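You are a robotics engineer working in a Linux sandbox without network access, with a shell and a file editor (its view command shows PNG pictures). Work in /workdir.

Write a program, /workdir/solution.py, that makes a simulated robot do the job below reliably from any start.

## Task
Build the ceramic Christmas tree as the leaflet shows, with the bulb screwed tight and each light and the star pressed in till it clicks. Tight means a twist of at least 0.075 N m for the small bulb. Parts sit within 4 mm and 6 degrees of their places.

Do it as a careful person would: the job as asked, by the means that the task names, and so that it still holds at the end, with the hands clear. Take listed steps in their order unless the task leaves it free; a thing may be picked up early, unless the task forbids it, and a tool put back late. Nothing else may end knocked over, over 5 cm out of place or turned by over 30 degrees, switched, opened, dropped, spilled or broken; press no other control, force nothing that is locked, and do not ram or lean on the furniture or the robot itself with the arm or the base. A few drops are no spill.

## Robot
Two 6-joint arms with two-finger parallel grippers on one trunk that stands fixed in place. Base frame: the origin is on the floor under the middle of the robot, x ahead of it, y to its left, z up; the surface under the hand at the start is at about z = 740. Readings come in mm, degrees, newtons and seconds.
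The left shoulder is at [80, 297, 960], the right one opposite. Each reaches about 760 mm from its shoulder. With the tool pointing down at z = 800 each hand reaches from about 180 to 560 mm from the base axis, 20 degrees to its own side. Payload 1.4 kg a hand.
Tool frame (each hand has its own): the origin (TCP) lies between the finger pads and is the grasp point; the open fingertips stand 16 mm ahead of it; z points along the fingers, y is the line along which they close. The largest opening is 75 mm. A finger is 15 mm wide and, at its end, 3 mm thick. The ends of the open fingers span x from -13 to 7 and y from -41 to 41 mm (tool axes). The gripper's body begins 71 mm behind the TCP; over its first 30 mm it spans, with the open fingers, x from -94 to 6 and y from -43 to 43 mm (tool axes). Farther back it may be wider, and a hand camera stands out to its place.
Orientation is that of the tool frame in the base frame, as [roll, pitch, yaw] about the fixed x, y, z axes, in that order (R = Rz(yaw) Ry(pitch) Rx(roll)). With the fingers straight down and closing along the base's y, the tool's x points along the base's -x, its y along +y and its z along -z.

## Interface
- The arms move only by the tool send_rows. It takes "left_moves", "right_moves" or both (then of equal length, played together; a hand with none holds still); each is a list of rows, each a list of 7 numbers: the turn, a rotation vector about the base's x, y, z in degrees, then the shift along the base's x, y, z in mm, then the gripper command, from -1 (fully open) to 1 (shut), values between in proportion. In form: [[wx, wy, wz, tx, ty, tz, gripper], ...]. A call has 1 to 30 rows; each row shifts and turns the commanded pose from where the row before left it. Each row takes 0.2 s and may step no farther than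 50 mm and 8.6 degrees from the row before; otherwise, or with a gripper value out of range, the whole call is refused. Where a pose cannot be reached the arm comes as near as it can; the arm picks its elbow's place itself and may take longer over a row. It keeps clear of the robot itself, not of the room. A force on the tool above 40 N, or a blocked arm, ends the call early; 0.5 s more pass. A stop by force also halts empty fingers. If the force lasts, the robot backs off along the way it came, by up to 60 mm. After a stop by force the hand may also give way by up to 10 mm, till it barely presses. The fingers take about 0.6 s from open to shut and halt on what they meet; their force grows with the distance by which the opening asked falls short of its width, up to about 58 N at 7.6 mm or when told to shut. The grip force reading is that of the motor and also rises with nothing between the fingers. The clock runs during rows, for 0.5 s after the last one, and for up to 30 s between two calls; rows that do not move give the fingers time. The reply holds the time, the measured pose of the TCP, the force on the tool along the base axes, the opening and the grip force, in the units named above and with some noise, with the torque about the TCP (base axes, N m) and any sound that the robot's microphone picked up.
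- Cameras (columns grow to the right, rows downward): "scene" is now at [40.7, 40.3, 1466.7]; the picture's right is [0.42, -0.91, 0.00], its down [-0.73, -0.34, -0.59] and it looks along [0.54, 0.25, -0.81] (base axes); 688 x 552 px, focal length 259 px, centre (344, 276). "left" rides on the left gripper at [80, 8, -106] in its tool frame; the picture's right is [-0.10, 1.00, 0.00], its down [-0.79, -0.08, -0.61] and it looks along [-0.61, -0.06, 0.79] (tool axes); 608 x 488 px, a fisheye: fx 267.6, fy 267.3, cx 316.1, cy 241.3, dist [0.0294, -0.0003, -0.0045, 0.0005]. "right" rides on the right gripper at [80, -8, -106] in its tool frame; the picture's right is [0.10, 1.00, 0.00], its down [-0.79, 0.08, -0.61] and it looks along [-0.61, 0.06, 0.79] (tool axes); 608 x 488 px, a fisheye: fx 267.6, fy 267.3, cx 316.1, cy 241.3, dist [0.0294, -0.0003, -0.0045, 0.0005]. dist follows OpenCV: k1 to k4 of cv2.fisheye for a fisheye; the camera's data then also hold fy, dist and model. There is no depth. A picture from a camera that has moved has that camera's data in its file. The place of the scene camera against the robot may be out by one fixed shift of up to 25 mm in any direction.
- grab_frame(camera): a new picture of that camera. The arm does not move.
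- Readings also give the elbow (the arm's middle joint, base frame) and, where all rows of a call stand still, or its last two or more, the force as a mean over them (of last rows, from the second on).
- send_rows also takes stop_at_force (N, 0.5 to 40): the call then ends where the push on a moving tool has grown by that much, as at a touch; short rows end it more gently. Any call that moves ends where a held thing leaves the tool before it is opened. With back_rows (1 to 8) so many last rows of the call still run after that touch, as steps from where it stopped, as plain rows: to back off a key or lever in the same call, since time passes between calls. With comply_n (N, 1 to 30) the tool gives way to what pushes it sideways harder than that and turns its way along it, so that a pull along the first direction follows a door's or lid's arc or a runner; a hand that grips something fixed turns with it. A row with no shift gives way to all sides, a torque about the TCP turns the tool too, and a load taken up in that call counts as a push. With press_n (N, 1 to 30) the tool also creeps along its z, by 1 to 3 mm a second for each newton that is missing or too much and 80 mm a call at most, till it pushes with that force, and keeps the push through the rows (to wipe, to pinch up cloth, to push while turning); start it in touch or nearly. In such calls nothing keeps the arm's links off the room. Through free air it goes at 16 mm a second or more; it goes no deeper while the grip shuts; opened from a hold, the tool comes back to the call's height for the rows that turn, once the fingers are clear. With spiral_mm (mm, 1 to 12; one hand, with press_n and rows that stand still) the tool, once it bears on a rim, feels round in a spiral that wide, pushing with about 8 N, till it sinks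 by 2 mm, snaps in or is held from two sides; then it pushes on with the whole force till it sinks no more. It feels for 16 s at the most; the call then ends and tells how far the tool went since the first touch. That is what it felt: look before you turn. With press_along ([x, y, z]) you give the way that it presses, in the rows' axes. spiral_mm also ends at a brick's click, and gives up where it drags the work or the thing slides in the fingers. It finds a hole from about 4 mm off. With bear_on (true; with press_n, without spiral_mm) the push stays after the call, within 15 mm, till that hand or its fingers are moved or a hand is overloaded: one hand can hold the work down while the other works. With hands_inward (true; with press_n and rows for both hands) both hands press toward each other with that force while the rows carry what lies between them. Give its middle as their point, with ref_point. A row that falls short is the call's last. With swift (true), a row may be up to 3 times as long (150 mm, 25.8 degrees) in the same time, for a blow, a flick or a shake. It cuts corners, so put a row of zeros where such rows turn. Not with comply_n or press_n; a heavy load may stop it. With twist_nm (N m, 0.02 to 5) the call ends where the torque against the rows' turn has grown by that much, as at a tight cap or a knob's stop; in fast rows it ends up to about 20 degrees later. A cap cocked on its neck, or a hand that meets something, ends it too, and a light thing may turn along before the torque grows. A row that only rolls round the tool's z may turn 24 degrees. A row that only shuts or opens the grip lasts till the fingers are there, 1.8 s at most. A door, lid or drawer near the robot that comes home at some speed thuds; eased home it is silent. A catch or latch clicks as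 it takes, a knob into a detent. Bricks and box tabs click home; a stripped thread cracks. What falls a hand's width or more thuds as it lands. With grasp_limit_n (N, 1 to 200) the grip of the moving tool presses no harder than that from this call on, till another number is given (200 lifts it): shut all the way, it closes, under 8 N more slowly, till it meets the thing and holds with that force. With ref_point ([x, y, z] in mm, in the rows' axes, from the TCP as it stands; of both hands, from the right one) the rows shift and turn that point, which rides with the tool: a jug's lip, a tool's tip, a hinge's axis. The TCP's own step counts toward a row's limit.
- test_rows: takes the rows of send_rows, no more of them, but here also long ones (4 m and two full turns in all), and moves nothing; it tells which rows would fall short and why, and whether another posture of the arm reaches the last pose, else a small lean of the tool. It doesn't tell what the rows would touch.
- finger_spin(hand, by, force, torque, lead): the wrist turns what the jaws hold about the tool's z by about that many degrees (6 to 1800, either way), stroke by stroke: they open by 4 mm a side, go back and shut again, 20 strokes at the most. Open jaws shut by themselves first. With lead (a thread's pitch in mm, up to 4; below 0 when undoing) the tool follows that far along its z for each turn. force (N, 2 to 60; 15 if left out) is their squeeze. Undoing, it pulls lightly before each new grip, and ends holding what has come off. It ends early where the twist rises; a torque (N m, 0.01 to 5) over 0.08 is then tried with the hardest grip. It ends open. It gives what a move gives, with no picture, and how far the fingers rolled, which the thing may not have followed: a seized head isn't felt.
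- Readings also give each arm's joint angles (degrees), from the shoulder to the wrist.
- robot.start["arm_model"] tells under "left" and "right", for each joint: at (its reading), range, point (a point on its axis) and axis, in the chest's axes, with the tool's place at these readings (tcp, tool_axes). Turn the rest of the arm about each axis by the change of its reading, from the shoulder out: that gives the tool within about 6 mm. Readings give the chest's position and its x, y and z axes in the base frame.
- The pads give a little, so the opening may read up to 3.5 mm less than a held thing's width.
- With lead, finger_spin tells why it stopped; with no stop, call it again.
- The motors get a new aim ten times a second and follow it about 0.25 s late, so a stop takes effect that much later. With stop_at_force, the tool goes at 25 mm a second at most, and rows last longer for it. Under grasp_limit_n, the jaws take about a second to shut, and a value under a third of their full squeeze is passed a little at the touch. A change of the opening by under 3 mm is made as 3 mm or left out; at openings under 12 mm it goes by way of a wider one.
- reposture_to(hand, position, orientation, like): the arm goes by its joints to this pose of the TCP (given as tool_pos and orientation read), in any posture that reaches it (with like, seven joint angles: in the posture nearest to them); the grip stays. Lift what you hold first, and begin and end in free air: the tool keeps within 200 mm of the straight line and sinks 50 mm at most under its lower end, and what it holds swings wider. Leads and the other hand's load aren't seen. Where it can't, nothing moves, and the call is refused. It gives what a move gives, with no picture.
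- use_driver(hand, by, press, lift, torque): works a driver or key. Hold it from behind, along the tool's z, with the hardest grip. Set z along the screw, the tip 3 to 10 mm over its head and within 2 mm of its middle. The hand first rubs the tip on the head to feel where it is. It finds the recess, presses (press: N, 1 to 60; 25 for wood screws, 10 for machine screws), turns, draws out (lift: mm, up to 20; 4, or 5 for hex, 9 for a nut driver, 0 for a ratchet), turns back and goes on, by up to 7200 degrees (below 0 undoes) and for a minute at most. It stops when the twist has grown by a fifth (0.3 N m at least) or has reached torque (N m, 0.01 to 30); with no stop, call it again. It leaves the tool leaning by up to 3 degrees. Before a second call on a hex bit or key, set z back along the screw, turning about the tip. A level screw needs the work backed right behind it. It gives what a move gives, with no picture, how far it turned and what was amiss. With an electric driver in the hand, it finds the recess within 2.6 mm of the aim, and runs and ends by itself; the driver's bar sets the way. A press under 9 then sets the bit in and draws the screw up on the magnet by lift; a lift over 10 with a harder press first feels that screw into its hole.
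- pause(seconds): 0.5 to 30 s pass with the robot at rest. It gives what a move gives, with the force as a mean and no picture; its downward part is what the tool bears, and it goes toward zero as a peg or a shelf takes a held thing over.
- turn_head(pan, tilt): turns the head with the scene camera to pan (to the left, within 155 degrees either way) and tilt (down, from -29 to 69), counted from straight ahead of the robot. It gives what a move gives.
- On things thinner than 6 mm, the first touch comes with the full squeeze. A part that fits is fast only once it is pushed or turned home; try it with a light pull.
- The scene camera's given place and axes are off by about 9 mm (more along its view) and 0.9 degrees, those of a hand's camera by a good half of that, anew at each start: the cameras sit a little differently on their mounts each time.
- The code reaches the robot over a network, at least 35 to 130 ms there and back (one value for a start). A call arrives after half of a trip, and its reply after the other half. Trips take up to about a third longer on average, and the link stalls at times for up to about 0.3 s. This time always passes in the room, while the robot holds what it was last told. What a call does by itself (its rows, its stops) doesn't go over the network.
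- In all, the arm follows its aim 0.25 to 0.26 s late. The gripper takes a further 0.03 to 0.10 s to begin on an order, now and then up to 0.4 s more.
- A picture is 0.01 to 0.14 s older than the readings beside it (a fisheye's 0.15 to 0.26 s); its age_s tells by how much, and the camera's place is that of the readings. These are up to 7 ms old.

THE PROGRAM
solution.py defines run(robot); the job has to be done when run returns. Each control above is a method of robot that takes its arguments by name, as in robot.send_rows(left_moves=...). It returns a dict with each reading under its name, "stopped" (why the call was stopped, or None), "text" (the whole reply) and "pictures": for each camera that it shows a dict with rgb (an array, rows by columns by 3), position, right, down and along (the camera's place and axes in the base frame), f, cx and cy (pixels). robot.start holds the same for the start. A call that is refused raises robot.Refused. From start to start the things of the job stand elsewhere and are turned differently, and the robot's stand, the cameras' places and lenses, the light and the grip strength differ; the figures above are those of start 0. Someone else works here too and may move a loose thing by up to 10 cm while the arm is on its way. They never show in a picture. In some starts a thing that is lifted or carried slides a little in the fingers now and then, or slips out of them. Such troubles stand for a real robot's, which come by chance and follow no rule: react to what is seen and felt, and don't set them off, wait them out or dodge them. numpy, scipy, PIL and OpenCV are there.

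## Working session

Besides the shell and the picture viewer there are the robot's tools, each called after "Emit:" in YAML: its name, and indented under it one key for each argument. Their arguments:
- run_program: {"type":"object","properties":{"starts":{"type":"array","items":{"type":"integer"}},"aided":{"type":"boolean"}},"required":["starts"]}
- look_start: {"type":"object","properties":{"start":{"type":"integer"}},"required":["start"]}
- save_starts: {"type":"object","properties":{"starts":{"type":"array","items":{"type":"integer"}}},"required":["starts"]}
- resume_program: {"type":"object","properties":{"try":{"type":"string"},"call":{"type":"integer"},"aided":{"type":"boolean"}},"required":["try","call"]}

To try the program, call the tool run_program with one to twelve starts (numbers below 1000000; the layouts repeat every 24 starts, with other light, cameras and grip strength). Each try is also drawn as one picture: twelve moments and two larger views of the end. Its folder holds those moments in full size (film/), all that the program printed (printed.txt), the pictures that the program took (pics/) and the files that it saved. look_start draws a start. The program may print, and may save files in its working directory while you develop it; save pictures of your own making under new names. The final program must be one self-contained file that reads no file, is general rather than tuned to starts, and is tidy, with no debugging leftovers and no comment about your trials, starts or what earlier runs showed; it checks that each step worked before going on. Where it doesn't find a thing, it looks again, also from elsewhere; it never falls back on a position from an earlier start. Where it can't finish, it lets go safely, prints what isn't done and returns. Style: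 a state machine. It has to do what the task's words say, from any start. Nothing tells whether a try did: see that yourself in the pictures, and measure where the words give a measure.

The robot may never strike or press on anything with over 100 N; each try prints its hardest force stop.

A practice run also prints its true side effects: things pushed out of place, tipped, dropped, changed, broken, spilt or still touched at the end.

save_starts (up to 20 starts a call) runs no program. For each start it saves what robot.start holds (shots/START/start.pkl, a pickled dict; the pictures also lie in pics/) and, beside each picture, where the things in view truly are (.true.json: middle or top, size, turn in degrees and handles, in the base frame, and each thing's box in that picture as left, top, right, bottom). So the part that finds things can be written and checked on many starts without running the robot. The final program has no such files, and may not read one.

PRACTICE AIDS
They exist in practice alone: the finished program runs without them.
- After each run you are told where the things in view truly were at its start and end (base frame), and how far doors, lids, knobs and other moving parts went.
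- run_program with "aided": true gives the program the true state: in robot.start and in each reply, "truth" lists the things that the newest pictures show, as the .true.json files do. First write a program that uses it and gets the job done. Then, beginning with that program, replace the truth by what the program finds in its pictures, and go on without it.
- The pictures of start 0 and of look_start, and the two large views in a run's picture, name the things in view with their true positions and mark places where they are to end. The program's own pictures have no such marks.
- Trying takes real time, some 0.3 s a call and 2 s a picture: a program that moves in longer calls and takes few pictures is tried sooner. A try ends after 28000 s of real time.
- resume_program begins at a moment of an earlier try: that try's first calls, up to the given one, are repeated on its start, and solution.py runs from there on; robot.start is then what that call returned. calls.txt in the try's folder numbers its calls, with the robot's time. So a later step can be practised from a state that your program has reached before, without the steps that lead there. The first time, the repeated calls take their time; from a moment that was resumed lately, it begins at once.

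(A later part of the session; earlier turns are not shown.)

```bash
cd /workdir; cat dev/src/30_rig.py dev/src/40_calibrate.py
```

```text
# ---------------------------------------------------------------- motion

class Trouble(Exception):
    """A step went wrong in a way that a new attempt may mend."""


class Rig:
    """Both arms and their cameras, driven in true coordinates and clear of what the scene holds."""

    def __init__(self, robot, scene):
        self.robot, self.scene, self.clicked = robot, scene, False
        self.left, self.right = Arm("left", robot.start), Arm("right", robot.start)
        self.arms = (self.left, self.right)

    def other(self, arm):
        return self.right if arm is self.left else self.left

    def call(self, control, **arguments):
        """Use one of the robot's controls and take in the reply."""
        try:
            reply = getattr(self.robot, control)(**arguments)
        except self.robot.Refused as refusal:
            raise Trouble(f"{control} was refused: {refusal}")
        if "left_tool_pos" in reply:
            for arm in self.arms:
                arm.read(reply)
        self.clicked |= any("heard" in line and ("snap" in line or "click" in line)
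                            for line in reply["text"].splitlines())
        return reply

    def look(self, arm):
        return View(self.call("grab_frame", camera=arm.name)["pictures"][arm.name], arm)

    def play(self, arm, aims, still=2, **options):
        """Lead the arm's aim through joint angles, one row each."""
        poses = [arm.forward(q) for q in [arm.aim, *aims]]
        rows = [[*map(float, turn_of(b[1] @ a[1].T)), *map(float, b[0] - a[0]), arm.grip]
                for a, b in zip(poses, poses[1:] + poses[-1:] * still)]
        for first in range(0, len(rows), 30):
            stopped = self.call("send_rows", **{arm.name + "_moves": rows[first:first + 30]}, **options)["stopped"]
            if stopped:
                arm.aim = arm.q.copy()
                raise Trouble(f"the {arm.name} arm was stopped: {stopped}")
        arm.aim = np.array([arm.aim, *aims][-1])

    @staticmethod
    def steps(arm, a, b, speed, ease=1.0):
        """Joint angles from a to b, in steps of at most speed mm that shrink toward the end with an ease over 1."""
        count = 1
        while True:
            path = [b + (a - b) * (1 - k / count) ** ease for k in range(count + 1)]
            poses = [arm.forward(q) for q in path]
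            worst = max(max(np.linalg.norm(u[0] - v[0]) / speed,
                            np.linalg.norm(turn_of(u[1] @ v[1].T)) / min(8.0, speed / 3))
                        for u, v in zip(poses, poses[1:]))
            if worst <= 1:
                return path[1:]
            count = max(count + 1, int(count * worst))

    def lead(self, arm, angles, sides, speed, still=2, ease=1.0):
        """Bring the motors through the given angles, aiming past each by its lag to that side and for the load."""
        aims = [arm.aim]
        for k, (q, side) in enumerate(zip(angles, sides)):
            goal = q + np.where(side > 0, arm.lag[1], arm.lag[-1]) * np.abs(side)
            goal += arm.torques(q, arm.weight * UP) / STIFFNESS
            aims += self.steps(arm, aims[-1], goal, speed, ease if k == len(angles) - 1 else 1.0)
        self.play(arm, aims[1:], still)

    def follow(self, arm, angles, speed, still=2, ease=1.0):
        sides = [np.clip((b - a) / DEAD_BAND, -1, 1) for a, b in zip([arm.q, *angles], angles)]
        self.lead(arm, angles, sides, speed, still, ease)

    @staticmethod
    def track(arm, poses, q):
        """Motor angles along true poses that follow each other closely."""
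        angles = []
        for position, rotation in poses:
            q = arm.solve(position, rotation, q)
            if q is None:
                raise Trouble(f"a pose lies out of the {arm.name} arm's reach")
            angles.append(q)
        return angles

    def shift(self, arm, by, speed=12.0):
        """Move the tool along a straight line."""
        position, rotation = arm.pose()
        shares = np.linspace(0, 1, 2 + int(np.linalg.norm(by) / 15))[1:]
        self.follow(arm, self.track(arm, [(position + k * np.array(by), rotation) for k in shares], arm.q), speed, 1)

    def descend(self, arm, position, rotation, drop, speed=8.0, free=True):
        """Come straight down on a pose. Each joint arrives from the same side every time, which makes it exact.

        Where the tool ends in free air, what it falls short by is learnt as the joints' lag.
        """
        heights = np.linspace(drop, 0, 2 + int(drop / 15))
        angles = self.track(arm, [(position + h * UP, rotation) for h in heights], arm.q)
        side = np.where(angles[-1] - angles[-2] < -0.5 * DEAD_BAND, -1, 1)
        angles = [angles[0] - 1.5 * side * DEAD_BAND, *angles]
        self.lead(arm, angles, [-side] + [side] * len(heights), speed, 3)
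        if free:
            for way, lag in arm.lag.items():
                lag += np.where(side == way, np.clip(angles[-1] - arm.q, -1, 1), 0)

    def sink(self, arm, depth, speed=3.0):
        """Go on straight down after a descent, with the lag as it is."""
        position, rotation = arm.pose(arm.q)
        high, low = self.track(arm, [(position, rotation), (position - depth * UP, rotation)], arm.q)
        self.play(arm, self.steps(arm, arm.aim, arm.aim + low - high, speed))

    def press(self, arm, force, point, rotation, speed=10.0):
        """Bear down on a point of the tool with a force, and right the tool toward a rotation meanwhile."""
        at, facing, points, axes = arm.chain(arm.q)
        wanted, given = arm.torques(arm.q, -force * UP, point), (arm.aim - arm.q) * STIFFNESS
        error = turn_of(rotation @ arm.pose(arm.q - YIELD * given)[1].T)
        jac = np.vstack([np.radians(np.cross(axes, at + facing @ point - points).T), axes.T])
        righting = np.linalg.solve(jac.T @ jac + 1e-3 * np.eye(6), jac.T @ np.r_[0, 0, 0, 0.8 * error])
        goal = arm.q + wanted / STIFFNESS + YIELD * (wanted - given) + np.clip(righting, -4, 4)
        self.play(arm, self.steps(arm, arm.aim, goal, speed), 1)

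    def jaws(self, arm, gap, force=200.0):
        """Open or shut the fingers to a gap, pressing no harder than force. Returns the gap reached."""
        arm.grip = float(np.clip(1 - gap / 37.5, -1, 1))
        self.play(arm, [], 4, grasp_limit_n=force)
        return arm.gap

    def route(self, arm, goal, obstacles):
        """Joint angles by way of which the arm comes clear to a goal, or None."""
        nodes = [arm.q, goal]
        for q in nodes[:2]:
            position, rotation = arm.pose(q)
            inward = unit(np.r_[(arm.foot - position)[:2], 0])
            nodes += [arm.solve(position + up * UP + back * inward, rotation, q)
                      for up, back in ((50, 0), (40, 60), (130, 20), (110, 130), (230, 90))]
            nodes.append(np.r_[q[0], self.rest(arm)[1:]])
        nodes = [q for q in nodes if q is not None]
        bodies = [arm.body(q) for q in nodes]
        rooms = [obstacles.room(body) for body in bodies[:2]]

        def length(a, b):
            return np.linalg.norm((a - b)[:, :3], axis=1).max()

        def clear(i, j):
            for share in np.linspace(1, 0, 2 + int(length(bodies[i], bodies[j]) / 15), endpoint=False):
                body = arm.body(nodes[i] + share * (nodes[j] - nodes[i]))
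                needed = min(25, *[room - 3 + 0.1 * length(body, end) for room, end in zip(rooms, bodies)])
                if obstacles.room(body) < needed:
                    return False
            return True

        queue, reached = [(0.0, 0.0, [0])], set()
        while queue:
            _, cost, path = heapq.heappop(queue)
            if path[-1] in reached or (len(path) > 1 and not clear(*path[-2:])):
                continue
            if path[-1] == 1:
                return [nodes[k] for k in path[1:]]
            reached.add(path[-1])
            for k in set(range(len(nodes))) - reached:
                further = cost + 20 + length(bodies[path[-1]], bodies[k])
                heapq.heappush(queue, (further + length(bodies[k], bodies[1]), further, path + [k]))
        return None

    @staticmethod
    def rest(arm):
        """Motor angles at which the arm is out of the other's way."""
        yaw = 35 * arm.side
        return arm.solve(np.r_[arm.foot[:2], 1010] + 250 * heading(yaw), attitude(yaw, 15))

    def park(self, arm):
        self.go(arm, self.rest(arm), insist=False)

    def make_way(self, arm, angles):
        """Park the other arm if it stands where this one is to be."""
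        other = self.other(arm)
        if min(between(arm.body(q), other.body(other.q)) for q in angles) < 30:
            self.park(other)

    def go(self, arm, goal, insist=True):
        """Travel to the given motor angles. To insist is to park the other arm where that is needed."""
        other = self.other(arm)
        obstacles = self.scene.obstacles(arm.held, other.held if insist else None)
        if insist:
            self.make_way(arm, [goal])
        path = self.route(arm, goal, obstacles.plus(other.body(other.q)))
        if path is None and insist:
            self.park(other)
            path = self.route(arm, goal, obstacles.plus(other.body(other.q)))
        if path is None:
            raise Trouble(f"the {arm.name} arm finds no clear way")
        self.follow(arm, path, 30.0 if arm.weight else 45.0, 3, ease=1.6)

    def vantages(self, arm, target, distances, yaws=either_way(25, 50, 80), pitches=(15, 30, 0, 45)):
        """Motor angles at which the camera has a free view of a target below the fingers."""
        obstacles = self.scene.obstacles(arm.held)
        screens = Obstacles(obstacles.things, [])
        for distance, yaw, pitch in itertools.product(distances, yaws, pitches):
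            rotation = attitude(bearing(target - arm.foot) + yaw, pitch)
            camera = target - distance * unit(rotation @ [-0.22, 0, 1])
            q = arm.solve(camera - rotation @ arm.mount()[0], rotation, spare=4)
            if q is not None and obstacles.room(arm.body(q)) > 25:
                if screens.room(balls(((*camera, 0), (*(target + 70 * unit(camera - target)), 0), 15))) > 0:
                    yield q

    def view(self, arm, target, distances, **choice):
        """A picture of a target, or None where no vantage is free."""
        for q in self.vantages(arm, np.asarray(target, float), distances, **choice):
            self.go(arm, q)
            return self.look(arm)
        return None


# ---------------------------------------------------------------- calibration

FINGERTIPS = np.array([[5.5, -39.0, 16.0], [5.5, 39.0, 16.0]])


def wooden(rgb):
    red, green, blue = np.moveaxis(rgb, -1, 0)
    return (red > 1.4 * blue) & (red < 3.6 * blue) & (red > 1.08 * green) & (red < 1.7 * green)


def rough_board(view):
    """Middle of the largest stretch of wood on the table, or None."""
    rgb, points = view.plan(np.array([500.0, -20.0, BOARD_TOP]), 340, 4)
    _, labels, stats, _ = cv2.connectedComponentsWithStats(wooden(rgb).astype(np.uint8))
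    areas = stats[1:, cv2.CC_STAT_AREA] * 16
    return points[labels == 1 + areas.argmax()].mean(0) if areas.max(initial=0) > 12000 else None


def dark_holes(view, middle, reach):
    """Middles of the small dark holes in wood, level with the board's top."""
    rgb, points = view.plan(np.r_[middle[:2], BOARD_TOP], reach, 1.0)
    ring = np.array([cv2.filter2D(rgb, -1, disc(8.0, 1.0, 5.0, k)) for k in range(6)]) + 1
    red = ring[..., 0]
    wood = wooden(ring).all(0) & (red.min(0) > 0.72 * red.max(0))
    score = 1 - cv2.filter2D(rgb[..., 0], -1, disc(2.8, 1.0)) / red.mean(0)
    return peaks(np.where(cv2.dilate(wood.astype(np.uint8), np.ones((3, 3))) > 0, score, 0), points, 0.22, 11)


def match_board(holes):
    """Which of the board's holes these are: their places, their numbers and the board. Or None."""
    best, flat = None, holes[:, :2] @ [1, 1j]
    grid = BOARD_HOLES[:, :2] @ [1, 1j]
    for a in flat:
        for b in flat:
            scale = (b - a) / (grid[2] - grid[0])
            if not 0.82 < abs(scale) < 1.2 or abs(np.angle(scale, deg=True)) > 60:
                continue
            for origin in grid[[0, 1, 6, 7, 11]]:
                local = (flat - a) / scale + origin
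                for limit in (11, 7, 3):
                    distance = np.abs(local[:, None] - grid)
                    number, near = distance.argmin(1), distance.min(1) < limit
                    if near.sum() < 10:
                        break
                    terms = np.c_[flat.real, flat.imag, np.ones(len(flat))]
                    local = terms @ np.linalg.lstsq(terms[near], grid[number[near]], rcond=None)[0]
                else:
                    if best is None or near.sum() > best[0].sum():
                        best = near, number
    if best is None:
        return None
    near, number = best
    seen, known = flat[near], grid[number[near]]
    angle = np.angle(np.sum((seen - seen.mean()) * np.conj(known - known.mean())))
    origin = seen.mean() - known.mean() * np.exp(1j * angle)
    return holes[near], number[near], np.array([origin.real, origin.imag, np.degrees(angle)])


def fingertips(views):
    """Pixels of the two open fingers' ends: what stays dark in all the views. Or None."""
    top, left = 160, 200
    bright = np.sort([view.rgb.max(2)[top:300, left:440] for view in views], 0)[-2]
    bright = cv2.resize(bright, None, fx=4, fy=4, interpolation=cv2.INTER_CUBIC)
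    dark = bright < (np.percentile(bright, 5) + np.median(bright)) / 2
    _, labels, stats, _ = cv2.connectedComponentsWithStats(dark.astype(np.uint8))
    tips = []
    for label in 1 + np.argsort(-stats[1:, cv2.CC_STAT_AREA])[:2]:
        rows, columns = np.nonzero(labels[:stats[label, cv2.CC_STAT_TOP] + 8] == label)
        tips.append([(columns.mean() - 1.5) / 4 + left, (rows.mean() - 1.5) / 4 + top])
    tips = np.array(sorted(tips))
    return tips if len(tips) == 2 and 115 < tips[1, 0] - tips[0, 0] < 175 else None


def adjust(arms, sightings, tips, board):
    """Fit the board and the arms' calibrations to the holes and fingertips seen. Returns the board."""
    def residual(x):
        calibrations = {arm: x[3 + 17 * k:20 + 17 * k] for k, arm in enumerate(arms)}
        parts = [c / SPREAD for c in calibrations.values()]
        for view, pixels, numbers in sightings:
            view.place(calibrations[view.arm])
            parts.append((view.project(on_board(x[:3], BOARD_HOLES[numbers])) - pixels).ravel())
        for view, pixels in tips:
            view.place(calibrations[view.arm])
            parts.append(2 * (view.project(view.tool_at + FINGERTIPS @ view.tool_axes.T) - pixels).ravel())
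        return np.concatenate(parts)

    x = np.concatenate([board, *[arm.calibration for arm in arms]])
    step = np.concatenate([[0.1, 0.1, 0.03], *[SPREAD / 100] * len(arms)])
    for tolerance in (100, 20, 5, 2, 1, 1, 1):
        r = residual(x)
        jac = np.array([residual(x + e) - r for e in np.diag(step)]).T
        weight = 1 / (1 + (r / tolerance) ** 2)
        weight[:17 * len(arms)] = 1
        x = x - step * np.linalg.solve((jac.T * weight) @ jac, (jac.T * weight) @ r)
    for k, arm in enumerate(arms):
        arm.calibration = x[3 + 17 * k:20 + 17 * k]
    return x[:3], residual(x)[17 * len(arms):]


def viewpoints(arm, target, count):
    """Motor angles, as unlike each other as may be, from which the camera sees the target."""
    random, found = np.random.default_rng(0), []
    for _ in range(250):
        yaw = bearing(target - arm.foot) + random.uniform(-85, 85)
        rotation = attitude(yaw, random.uniform(-15, 50), random.uniform(-25, 25))
        camera = target - unit(rotation @ [-0.22, 0, 1]) * random.uniform(200, 300)
        position = camera - rotation @ arm.mount()[0]
        if min(position[2], camera[2]) > 885 and position[0] < 540:
            q = arm.solve(position, rotation, spare=3)
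            if q is not None and q[3] > -50:
                found.append(q)
    chosen = found[:1]
    while len(chosen) < min(count, len(found)):
        chosen.append(max(found, key=lambda q: min(np.linalg.norm((q - c) * [2, 1, 1, 1, 1, 0.5]) for c in chosen)))
    return sorted(chosen, key=lambda q: q[0])


def calibrate(arms, views):
    """Calibrate arms and cameras from pictures of the board. Returns the board and the mean error in pixels."""
    sightings, board = [], None
    for view, middle in views:
        match = match_board(dark_holes(view, middle, 190))
        if match is not None:
            sightings.append((view, view.project(match[0]), match[1]))
            board = match[2]
    if any(sum(view.arm is arm for view, _, _ in sightings) < 3 for arm in arms):
        raise Trouble("the board's holes are not seen well enough")
    tips = [(own[0], fingertips(own)) for own in ([view for view, _ in views if view.arm is arm] for arm in arms)]
    board, errors = adjust(arms, sightings, [], board)
    for known in ([], [tip for tip in tips if tip[1] is not None]):
        sightings = []
        for view, _ in views:
            view.place()
            holes = dark_holes(view, on_board(board, BOARD_MIDDLE), 130)
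            distance = cdist(holes, on_board(board, BOARD_HOLES))
            near = distance.min(1) < 4
            if near.sum() > 4:
                sightings.append((view, view.project(holes[near]), distance.argmin(1)[near]))
        board, errors = adjust(arms, sightings, known, board)
    if len(sightings) < 0.7 * len(views):
        raise Trouble("the pictures of the board disagree")
    return board, np.abs(errors).mean()
```

```bash
cd /workdir; cat dev/src/50_find.py dev/src/60_builder.py dev/tail.py dev/lib.py dev/d.sh dev/build.sh
```

```text
# ---------------------------------------------------------------- finding things

LEAST_TINT = {"red": 0.4, "yellow": 0.2, "blue": 0.24, "gold": 0.25, "green": 0.1}


def coloured(rgb, colour):
    """Which pixels are of a colour."""
    red, green, blue = np.moveaxis(rgb, -1, 0)
    top = rgb.max(-1) + 15
    if colour == "cream":
        return (top > 110) & (red - blue < 0.2 * top) & ((red - blue > 0.045 * top) | (blue > 240))
    if colour == "gold":
        return (tint(rgb, "gold") > 0.15 * top) & (tint(rgb, "yellow") > 0.07 * top) & (red > green)
    return (tint(rgb, colour) > LEAST_TINT[colour] * top) & ((red > green) | (colour != "yellow"))


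def patches(view, colour):
    """The pixels of each patch of a colour."""
    mask = coloured(cv2.GaussianBlur(view.rgb, (0, 0), 0.8), colour).astype(np.uint8)
    mask = cv2.morphologyEx(mask, cv2.MORPH_CLOSE, np.ones((3, 3), np.uint8))
    count, labels, stats, _ = cv2.connectedComponentsWithStats(mask)
    return [np.argwhere(labels == k)[:, ::-1].astype(float) for k in range(1, count)
            if 12 < stats[k, cv2.CC_STAT_AREA] < 6000]


def on_table(place):
    return 170 < place[0] < 830 and -440 < place[1] < 950


def refine(view, piece, reach, swing):
    """The piece moved along what it rests on, by up to reach, and turned by up to swing, onto its edges."""
    points, normals = outline(view, piece.shape, piece.foot, piece.axes)
    moves = [[reach, 0, 0], [0, reach, 0]] + [np.cross(np.radians(swing) * UP, points - piece.middle)] * (swing > 0)
    shares, score, part = fit_edges(view, piece.colour, points, normals, np.broadcast_arrays(points, *moves)[1:])
    spin = turn(UP * swing * shares[-1])
    middle = piece.middle + np.r_[reach * shares[:2], 0]
    fitted = Piece(piece.kind, middle + spin @ (piece.foot - piece.middle), spin @ piece.axes)
    fitted.score, fitted.part = score, part
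    fitted.quality = part ** 4 / np.linalg.norm(middle - view.at)
    return fitted


def best_fit(view, guesses, reach, swing):
    """The best of the guesses, each laid onto the edges, or None if none has edges nearly all round."""
    fits = [refine(view, guess, reach, swing * (guess.lying or guess.kind == "star")) for guess in guesses]
    best = max(fits, key=lambda fit: fit.score)
    return refine(view, best, 1.5, 5 * (best.lying or best.kind == "star")) if best.part > 0.6 else None


def covered(view, piece):
    """How many pixels the piece would cover."""
    return cv2.contourArea(cv2.convexHull(view.project(piece.foot + piece.shape[-1] @ piece.axes.T).astype(np.float32)))


def lights_in(view, scene, colours=COLOURS):
    """The loose lights in a picture: lying on the table or the board, or standing in the board."""
    others = [tier.foot + tier.axes @ tier.mouths()[k] + 10 * UP for tier in scene.tiers for k in tier.filled]
    others = view.project(np.array(others + [scene.star.middle] * (scene.star is not None)).reshape(-1, 3))
    holes, found = on_board(scene.board, BOARD_HOLES), []
    for colour in colours:
        for pixels in patches(view, colour):
            level = level_at(scene.board, view.on_level(pixels.mean(0), BOARD_TOP + 6))
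            points = view.on_level(pixels, level + 6)
            middle = points.mean(0)
            if not on_table(middle) or np.linalg.norm(middle - view.at) > 520 or np.any(cdist(others, pixels) < 1.5):
                continue
            yaw = bearing(np.linalg.eigh(np.cov(points[:, :2].T))[1][:, 1])
            guesses = [Piece.laid(colour, middle - 2 * heading(way), way, level) for way in (yaw, yaw + 180)]
            waist = view.on_level(pixels.mean(0), BOARD_TOP + 11)
            guesses += [Piece(colour, hole - PEG_LENGTH * UP, np.eye(3)) for hole in holes if apart(hole, waist) < 9]
            if 0.45 < len(pixels) / covered(view, guesses[0]) < 2.4:
                found.append(best_fit(view, guesses, 4, 20))
    return [light for light in found if light is not None and light.part > 0.7]


def bulbs_in(view, scene):
    """What may be the bulb in a picture: a brass cap with cream glass beside it."""
    found = []
    for pixels in patches(view, "gold"):
        level = level_at(scene.board, view.on_level(pixels.mean(0), BOARD_TOP + 12))
        points = view.on_level(pixels, level + 12)
        cap = points.mean(0)
        if not on_table(cap) or np.linalg.norm(cap - view.at) > 520 or not 3 < np.ptp(points, axis=0).max() < 24:
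            continue
        yaws = np.arange(0, 360, 10)
        lanes = [[cap + s * heading(yaw) + side * heading(yaw + 90) for s in range(14, 38, 4)
                  for side in (-19, -4, 0, 4, 19)] for yaw in yaws]
        cream = coloured(view.sample(np.array(lanes)).reshape(len(yaws), -1, 5, 3).mean(1), "cream")
        score = cream[:, 1:4].sum(1) - cream[:, [0, 4]].sum(1)
        if score.max() >= 2:
            yaw = bearing(sum(heading(yaw) for yaw in yaws[score == score.max()]))
            found.append(best_fit(view, [Piece.laid("bulb", cap + 20 * heading(yaw), yaw, level)], 6, 20))
    return [bulb for bulb in found if bulb is not None]


def stars_in(view, scene):
    """The star in a picture, where it stands in the board."""
    foot = on_board(scene.board, STAR_HOLE) - PEG_LENGTH * UP
    if np.linalg.norm(foot - view.at) > 450:
        return []
    star = best_fit(view, [Piece("star", foot, turn([0, 0, yaw])) for yaw in range(0, 180, 30)], 4, 20)
    return [star] if star else []


def distinct(pieces):
    """Of pieces seen more than once, the best sighting of each, best first."""
    kept = []
    for piece in sorted(pieces, key=lambda piece: -piece.quality):
        if all(apart(piece.middle, other.middle) > (18 if piece.kind == other.kind else 8) for other in kept):
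            kept.append(piece)
    return kept


def solid(views, colour, level):
    """Map of how deep each place on a level lies inside things of a colour, by all pictures, and those places."""
    votes, step = 0, 4
    for view in views:
        rgb, points = view.plan(np.array([500.0, 300.0, level]), 660, step)
        mask = cv2.morphologyEx(coloured(cv2.blur(rgb, (2, 2)), colour).astype(np.uint8), cv2.MORPH_CLOSE,
                                cv2.getStructuringElement(cv2.MORPH_ELLIPSE, (7, 7))) > 0
        near = np.linalg.norm(points - view.at, axis=2) < 650
        votes = votes + near * np.where(mask, 1.0, -1.5 * (rgb.min(2) > 95))
    x, y = points[..., 0], points[..., 1]
    inside = (votes > 0) & (x > 230) & (x < 900) & (y > -350) & (y < 900)
    return step * cv2.distanceTransform(inside.astype(np.uint8), cv2.DIST_L2, 5), points


def discs(views, colour, level, leaflet=None):
    """Middles and radii of the round things of a colour that cross a level, largest first."""
    depth, points = solid(views, colour, level)
    if leaflet is not None:
        depth[np.all(np.abs(points - leaflet[0])[..., :2] < leaflet[2] + [10, 0], axis=2)] = 0
    found = []
    while depth.max() > 20:
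        radius = depth.max()
        peak = points[np.unravel_index(depth.argmax(), depth.shape)]
        distance = np.linalg.norm(points - peak, axis=2)
        found.append((points[(distance < 15) & (depth > radius - 4)].mean(0), radius))
        depth[distance < 1.3 * radius + 25] = 0
    return found


def find_leaflet(views):
    """The box that the leaflet stands in, or None."""
    depth, points = solid(views, "cream", TABLE)
    _, labels, stats, middles = cv2.connectedComponentsWithStats((depth > 12).astype(np.uint8))
    for label in 1 + np.argsort(-stats[1:, cv2.CC_STAT_AREA]):
        sheet = points[labels == label]
        front = sheet[sheet[:, 0] < sheet[:, 0].min() + 30]
        if 220 < np.ptp(front[:, 1]) < 450 and front[0, 0] > 480:
            low, high = front[:, 1].min() - 20, front[:, 1].max() + 20
            return np.array([sheet[:, 0].min() - 16 + 150, (low + high) / 2, 1030]), 0.0, np.array([150, (high - low) / 2])
    return None


def open_sockets(view, middle, reach):
    """Middles of the empty white sockets whose mouths lie about level with middle."""
    step = 0.6
    rgb, points = view.plan(middle, reach, step)
    white = rgb.min(2)
    ring = np.array([cv2.filter2D(white, -1, disc(6.2, step, 4.2, k)) for k in range(6)])
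    hole = cv2.filter2D(white, -1, disc(2.6, step))
    rough = (ring.min(0) - hole) / (ring.max(0) + 20)
    fine = (cv2.filter2D(white, -1, disc(6.0, step, 3.4)) - hole) / (ring.max(0) + 20)
    likely = (rough > 0.1) & (ring.min(0) > 90) & (ring.min(0) > 0.7 * ring.max(0))
    likely = cv2.dilate(likely.astype(np.uint8), np.ones((3, 3), np.uint8))
    return peaks(np.where(likely > 0, fine, 0).astype(np.float32), points, 0.12, 9)


def fit_tier(view, tier, reach):
    """Place a tier by its sockets and the lights in them, within reach of where it was. Returns how many were seen."""
    level = tier.foot[2] + MOUTH
    marks = list(open_sockets(view, tier.foot + MOUTH * UP, tier.ring + reach + 10))
    if tier.filled:
        for pixels in patches(view, tier.colour):
            guess = Piece(tier.colour, view.on_level(pixels.mean(0), level + 11) - (11 + PEG_LENGTH) * UP, np.eye(3))
            if abs(apart(guess.foot, tier.foot) - tier.ring) < reach + 5 and len(pixels) > 0.6 * covered(view, guess):
                guess.shape = guess.shape[1:]
                light = refine(view, guess, 4, 0)
                marks += [light.foot + PEG_LENGTH * UP] * int(light.part > 0.7)
    marks, period, best = np.array(marks).reshape(-1, 3), 360 / tier.count, None
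    for a, b in itertools.permutations(marks, 2):
        if 0.9 * tier.ring < apart(a, b) < 1.6 * tier.ring:
            middle = (a + b) / 2 + cross(UP, b - a) / 2 / np.tan(np.radians(period / 2))
            yaw = tier.yaw + wrap(bearing(a - middle) - tier.yaw, period)
            radius = apart(a, middle)
            distance = cdist(marks, [middle + radius * heading(yaw + period * k) for k in range(tier.count)])
            near = distance.min(1) < 5
            merit = near.sum() - apart(middle, tier.foot) / 100 - abs(radius - tier.ring) / 10
            if abs(radius / tier.ring - 1) < 0.1 and apart(middle, tier.foot) < reach and (not best or merit > best[0]):
                best = merit, middle, yaw, view.project(marks[near]), distance.argmin(1)[near]
    if best is None:
        return 0
    _, middle, yaw, pixels, numbers = best

    def residual(x):
        mouths = tier.mouths()[numbers] @ turn([0, 0, x[3]]).T + x[:3]
        return np.r_[(view.project(mouths) - pixels).ravel() / 0.5, (x[2] - tier.foot[2]) / 1.5]

    x, _ = least_squares(residual, [*middle[:2], tier.foot[2], yaw], np.full(4, 0.05))
    tier.foot, tier.axes, tier.lift = np.r_[x[:2], tier.foot[2]], turn([0, 0, x[3]]), x[2] - tier.foot[2]
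    return len(numbers)


def fit_base(view, base, reach):
    """Place the base by the inner rim of its collar. Returns whether that was seen."""
    top = base.foot + base.height * UP
    points, normals = outline(view, lathe([(0, 20.3)]), top)
    shares, _, part = fit_edges(view, "dark", points, normals, [[reach, 0, 0], [0, reach, 0]])
    if part > 0.6:
        base.foot = base.foot + np.r_[reach * shares, 0]
    return part > 0.6


# ---------------------------------------------------------------- the job

class Builder:
    """The job as a state machine: each state does one step, checks it and names the next state."""

    def __init__(self, robot):
        self.scene = Scene()
        self.rig = Rig(robot, self.scene)
        self.left, self.right = self.rig.arms

    def calibrate(self):
        """Let each camera see the board's holes from many sides, to learn how arm and camera truly stand."""
        rig, views = self.rig, []
        for arm in rig.arms:
            arm.calibration = np.zeros(17)
            rig.jaws(arm, 75)
            rig.park(arm)
        for arm in rig.arms:
            for guess in ([450, 0], [450, -120], [450, 120], [330, 0], [560, 0]):
                view = rig.view(arm, [*guess, BOARD_TOP], (340, 300), pitches=(20, 35, 45))
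                middle = rough_board(view) if view else None
                if middle is not None:
                    break
            else:
                raise Trouble("the board is not to be seen")
            for q in viewpoints(arm, middle, 9):
                rig.go(arm, q)
                views.append((rig.look(arm), middle))
            rig.park(arm)
        self.scene.board, error = calibrate(rig.arms, views)
        if error > 1.5:
            raise Trouble("the pictures of the board disagree")
        return "survey"

    def survey(self):
        rig = self.rig
        for arm, row in ((self.right, (-250, 0)), (self.left, (230, 480, 700))):
            for y in row:
                rig.view(arm, [350, y, TABLE], (330, 290), pitches=(10, 20, 30))
            for y in row[::-1]:
                rig.view(arm, [620, y, TABLE], (330, 360), pitches=(25, 35, 45))
            rig.park(arm)
        return None


import pickle, time, traceback, base64
np.set_printoptions(precision=1,suppress=True,linewidth=170)
class Counter:
    def __init__(s,robot,n): s.r=robot; s.n=n; s.Refused=robot.Refused; s.start=robot.start; s.last=robot.start
    def __getattr__(s,k):
        f=getattr(s.r,k)
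        def g(**a):
            s.n+=1; r=f(**a); s.last=r
            if r.get('truth'): TRUTH[:]=r['truth'] if isinstance(r['truth'],list) else r['truth'].get('things',[])
            t=[l for l in r['text'].split('\n') if not l.startswith(('left_','right_','chest','head','time_s','left joints','right joints','stopped in','stops so far','taken'))]
            if t: say('   TEXT',' | '.join(t)[:260])
            return r
        return g
TRUTH=[]; VIEWS=[]; LINES=[]; BOX={}
def say(*a,loud=False):
    line='%4d '%BOX['c'].n+' '.join(str(np.round(x,1)) if isinstance(x,(float,np.floating)) else str(x) for x in a); LINES.append(line)
    if loud: print(line)
_look=Rig.look
def look(s,arm):
    v=_look(s,arm); VIEWS.append(dict(n=BOX['c'].n+1,arm=arm.name,bent=v.bent,cal=arm.calibration.copy(),gains=arm.gains,truth=list(TRUTH),state=BOX.get('state'))); return v
Rig.look=look
def freeze(b):
    r=b.rig.robot; b.rig.robot=None; s=pickle.dumps(b); b.rig.robot=r; return s
def run(robot):
    state='calibrate'; BOX['c']=c=Counter(robot,RESUME[0] if 'RESUME' in globals() else 0); t0=time.time(); STATES={}
    if 'RESUME' in globals():
        import io
        class U(pickle.Unpickler):
            def find_class(s,m,n): return globals()[n] if n in('Builder','Rig','Arm','Scene','Tier','Piece','Grip','View','Obstacles') else super().find_class(m,n)
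        b=U(io.BytesIO(base64.b64decode(RESUME[2]))).load(); b.rig.robot=c; state=RESUME[1]
    else: b=Builder(c)
    BOX['b']=b
    try:
        while state:
            BOX['state']=state
            try: STATES[c.n]=(state,freeze(b))
            except Exception as e: say('freeze',e)
            say('==',state,'t',c.last.get('time_s'),'real',round(time.time()-t0))
            if 'STOP' in globals() and STOP(b,state): break
            state=b.step(state) if hasattr(b,'step') else getattr(b,state)()
    except Exception: say(traceback.format_exc()[-1200:],loud=True)
    finally:
        STATES['end']=(state,freeze(b)); say('end',state,'real',round(time.time()-t0),loud=True)
        pickle.dump(dict(views=VIEWS,states=STATES),open('log.pkl','wb')); open('log.txt','w').write('\n'.join(LINES)+'\n')
for _c in (Builder,Rig,Arm,Scene,Tier,Piece,View,Obstacles):
    import sys,types
    _m=sys.modules.setdefault('sol',types.ModuleType('sol')); setattr(_m,_c.__name__,_c); _c.__module__='sol'
import glob,pickle,json,os,sys
exec(compile(''.join(open(f).read() for f in sorted(glob.glob('/workdir/dev/src/*.py'))),'/tmp/all.py','exec'))
open('/tmp/all.py','w').write(''.join(open(f).read() for f in sorted(glob.glob('/workdir/dev/src/*.py'))))
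np.set_printoptions(precision=2,suppress=True,linewidth=170)
CAL0={'left':[-0.22,0.84,-0.24,-3.9,-0.55,-0.45,0.97,0.64,0.39,-0.63,-0.07,-0.81,-16.36,1.22,0.88,0.07,-1.37],'right':[0.41,0.12,0.08,-1.53,1.58,-1.09,2.38,-1.28,-10.33,-0.41,-0.26,1.34,-7.46,2.03,-1.23,0.03,-1.17]}
def start(i): return pickle.load(open(f'/workdir/shots/{i}/start.pkl','rb'))
def picture(f):
    d=json.load(open(f[:-4]+'.json')); d['rgb']=cv2.imread(f)[...,::-1].copy(); return d
def arm0(name,st=0,cal=None):
    A=Arm(name,start(st)); A.calibration=np.array((cal or CAL0)[name]); return A
def views(run,cal=None,st=0):
    """View for every hand picture of an XRig run, with its log entry"""
    log=[e for e in pickle.load(open(f'/workdir/runs/{run}/log.pkl','rb')) if 'pic' in e]
    fs=[f for f in sorted(glob.glob(f'/workdir/runs/{run}/pics/*.png')) if not os.path.basename(f).startswith('000')]
    fs=fs[len(fs)-len(log):]; out={}; A={n:arm0(n,st,cal) for n in('left','right')}
    for f,e in zip(fs,log):
        if e['pic']=='scene': continue
        a=A[e['pic']]; k=int(e['pic']=='right'); a.q=e['q'][k]; a.drift=e['drift'][k]
        v=View(picture(f),a); v.e=e; v.f=f; out[os.path.basename(f)[:-4]]=v
    return out
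def loose_view(f,a):
    p=picture(f); Rt=picture_axes(p)@a.lens_axes.T; at=np.array(p['position'])-Rt@a.lens_at
    a.q=a.inverse(at,Rt,a.home)[0]; a.drift=np.zeros(6); v=View(p,a); v.f=f; return v
def loose_views(run,cal=None,st=0):
    A={n:arm0(n,st,cal) for n in('left','right')}
    for n in A: View(start(st)['pictures'][n],A[n])
    return {os.path.basename(f)[:-4]:loose_view(f,A[f[:-4].split('_')[-1]]) for f in sorted(glob.glob(f'/workdir/runs/{run}/pics/*.png')) if 'scene' not in f}
import types,io
_m=sys.modules.setdefault('sol',types.ModuleType('sol'))
for _c in (Builder,Rig,Arm,Scene,Tier,Piece,View,Obstacles): setattr(_m,_c.__name__,_c); _c.__module__='sol'
def load(run):
    d=sorted(glob.glob(f'/workdir/runs/{run}*'),key=len)[0]; L=pickle.load(open(d+'/log.pkl','rb')); b=pickle.loads(L['states']['end'][1])
    fs=[f for f in sorted(glob.glob(d+'/pics/*.png'),key=lambda f:int(os.path.basename(f).split('_')[0])) if 'scene' not in f and not os.path.basename(f).startswith('000')]
    fs=fs[len(fs)-len(L['views']):]
    class Lazy:
        def __len__(s): return len(fs)
        def __getitem__(s,i):
            if isinstance(i,slice): return [s[k] for k in range(len(fs))[i]]
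            e=L['views'][i]; a=getattr(b,e['arm']); v=View(picture(fs[i]),a); v.bent=e['bent']; v.place(); v.e=e; v.f=fs[i]; v.n=e['n']; return v
        def at(s,n): return s[[e['n'] for e in L['views']].index(n)]
        entries=L['views']
    return b,Lazy(),L['states']
def truth(st):
    T=[]
    for f in glob.glob(f'/workdir/shots/{st%24}/pics/*.true.json'):
        d=json.load(open(f))
        for t in (d['things'] if isinstance(d,dict) else d):
            if not any(t['centre']==u['centre'] for u in T): T.append(t)
    return T
def bgr(im): return np.ascontiguousarray(im[...,::-1].clip(0,255).astype(np.uint8))
#!/bin/bash
# d.sh [extra.py ...] : development build
cd /workdir; dev/build.sh dev/tail.py "$@"
#!/bin/bash
# build.sh [experiment.py]
cd /workdir; cat dev/src/*.py "$@" > solution.py; python3 -m py_compile solution.py
```

```bash
cd /workdir; ls dev/ex; ls runs | tail -20
```

```text
e1.py
e10.py
e11.py
e12.py
e13.py
e14.py
e15.py
e16.py
e17.py
e2.py
e3.py
e4.py
e5.py
e6.py
e7.py
e8.py
e9.py
015_start15
015_start17
015_start2
015_start22
015_start6
016_start0
017_start0
018_start0
019_start0
020_start0
021_start0
022_start0
023_start0
024_start0
025_start0
026_start0
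027_start1
027_start15
027_start2
027_start22
```

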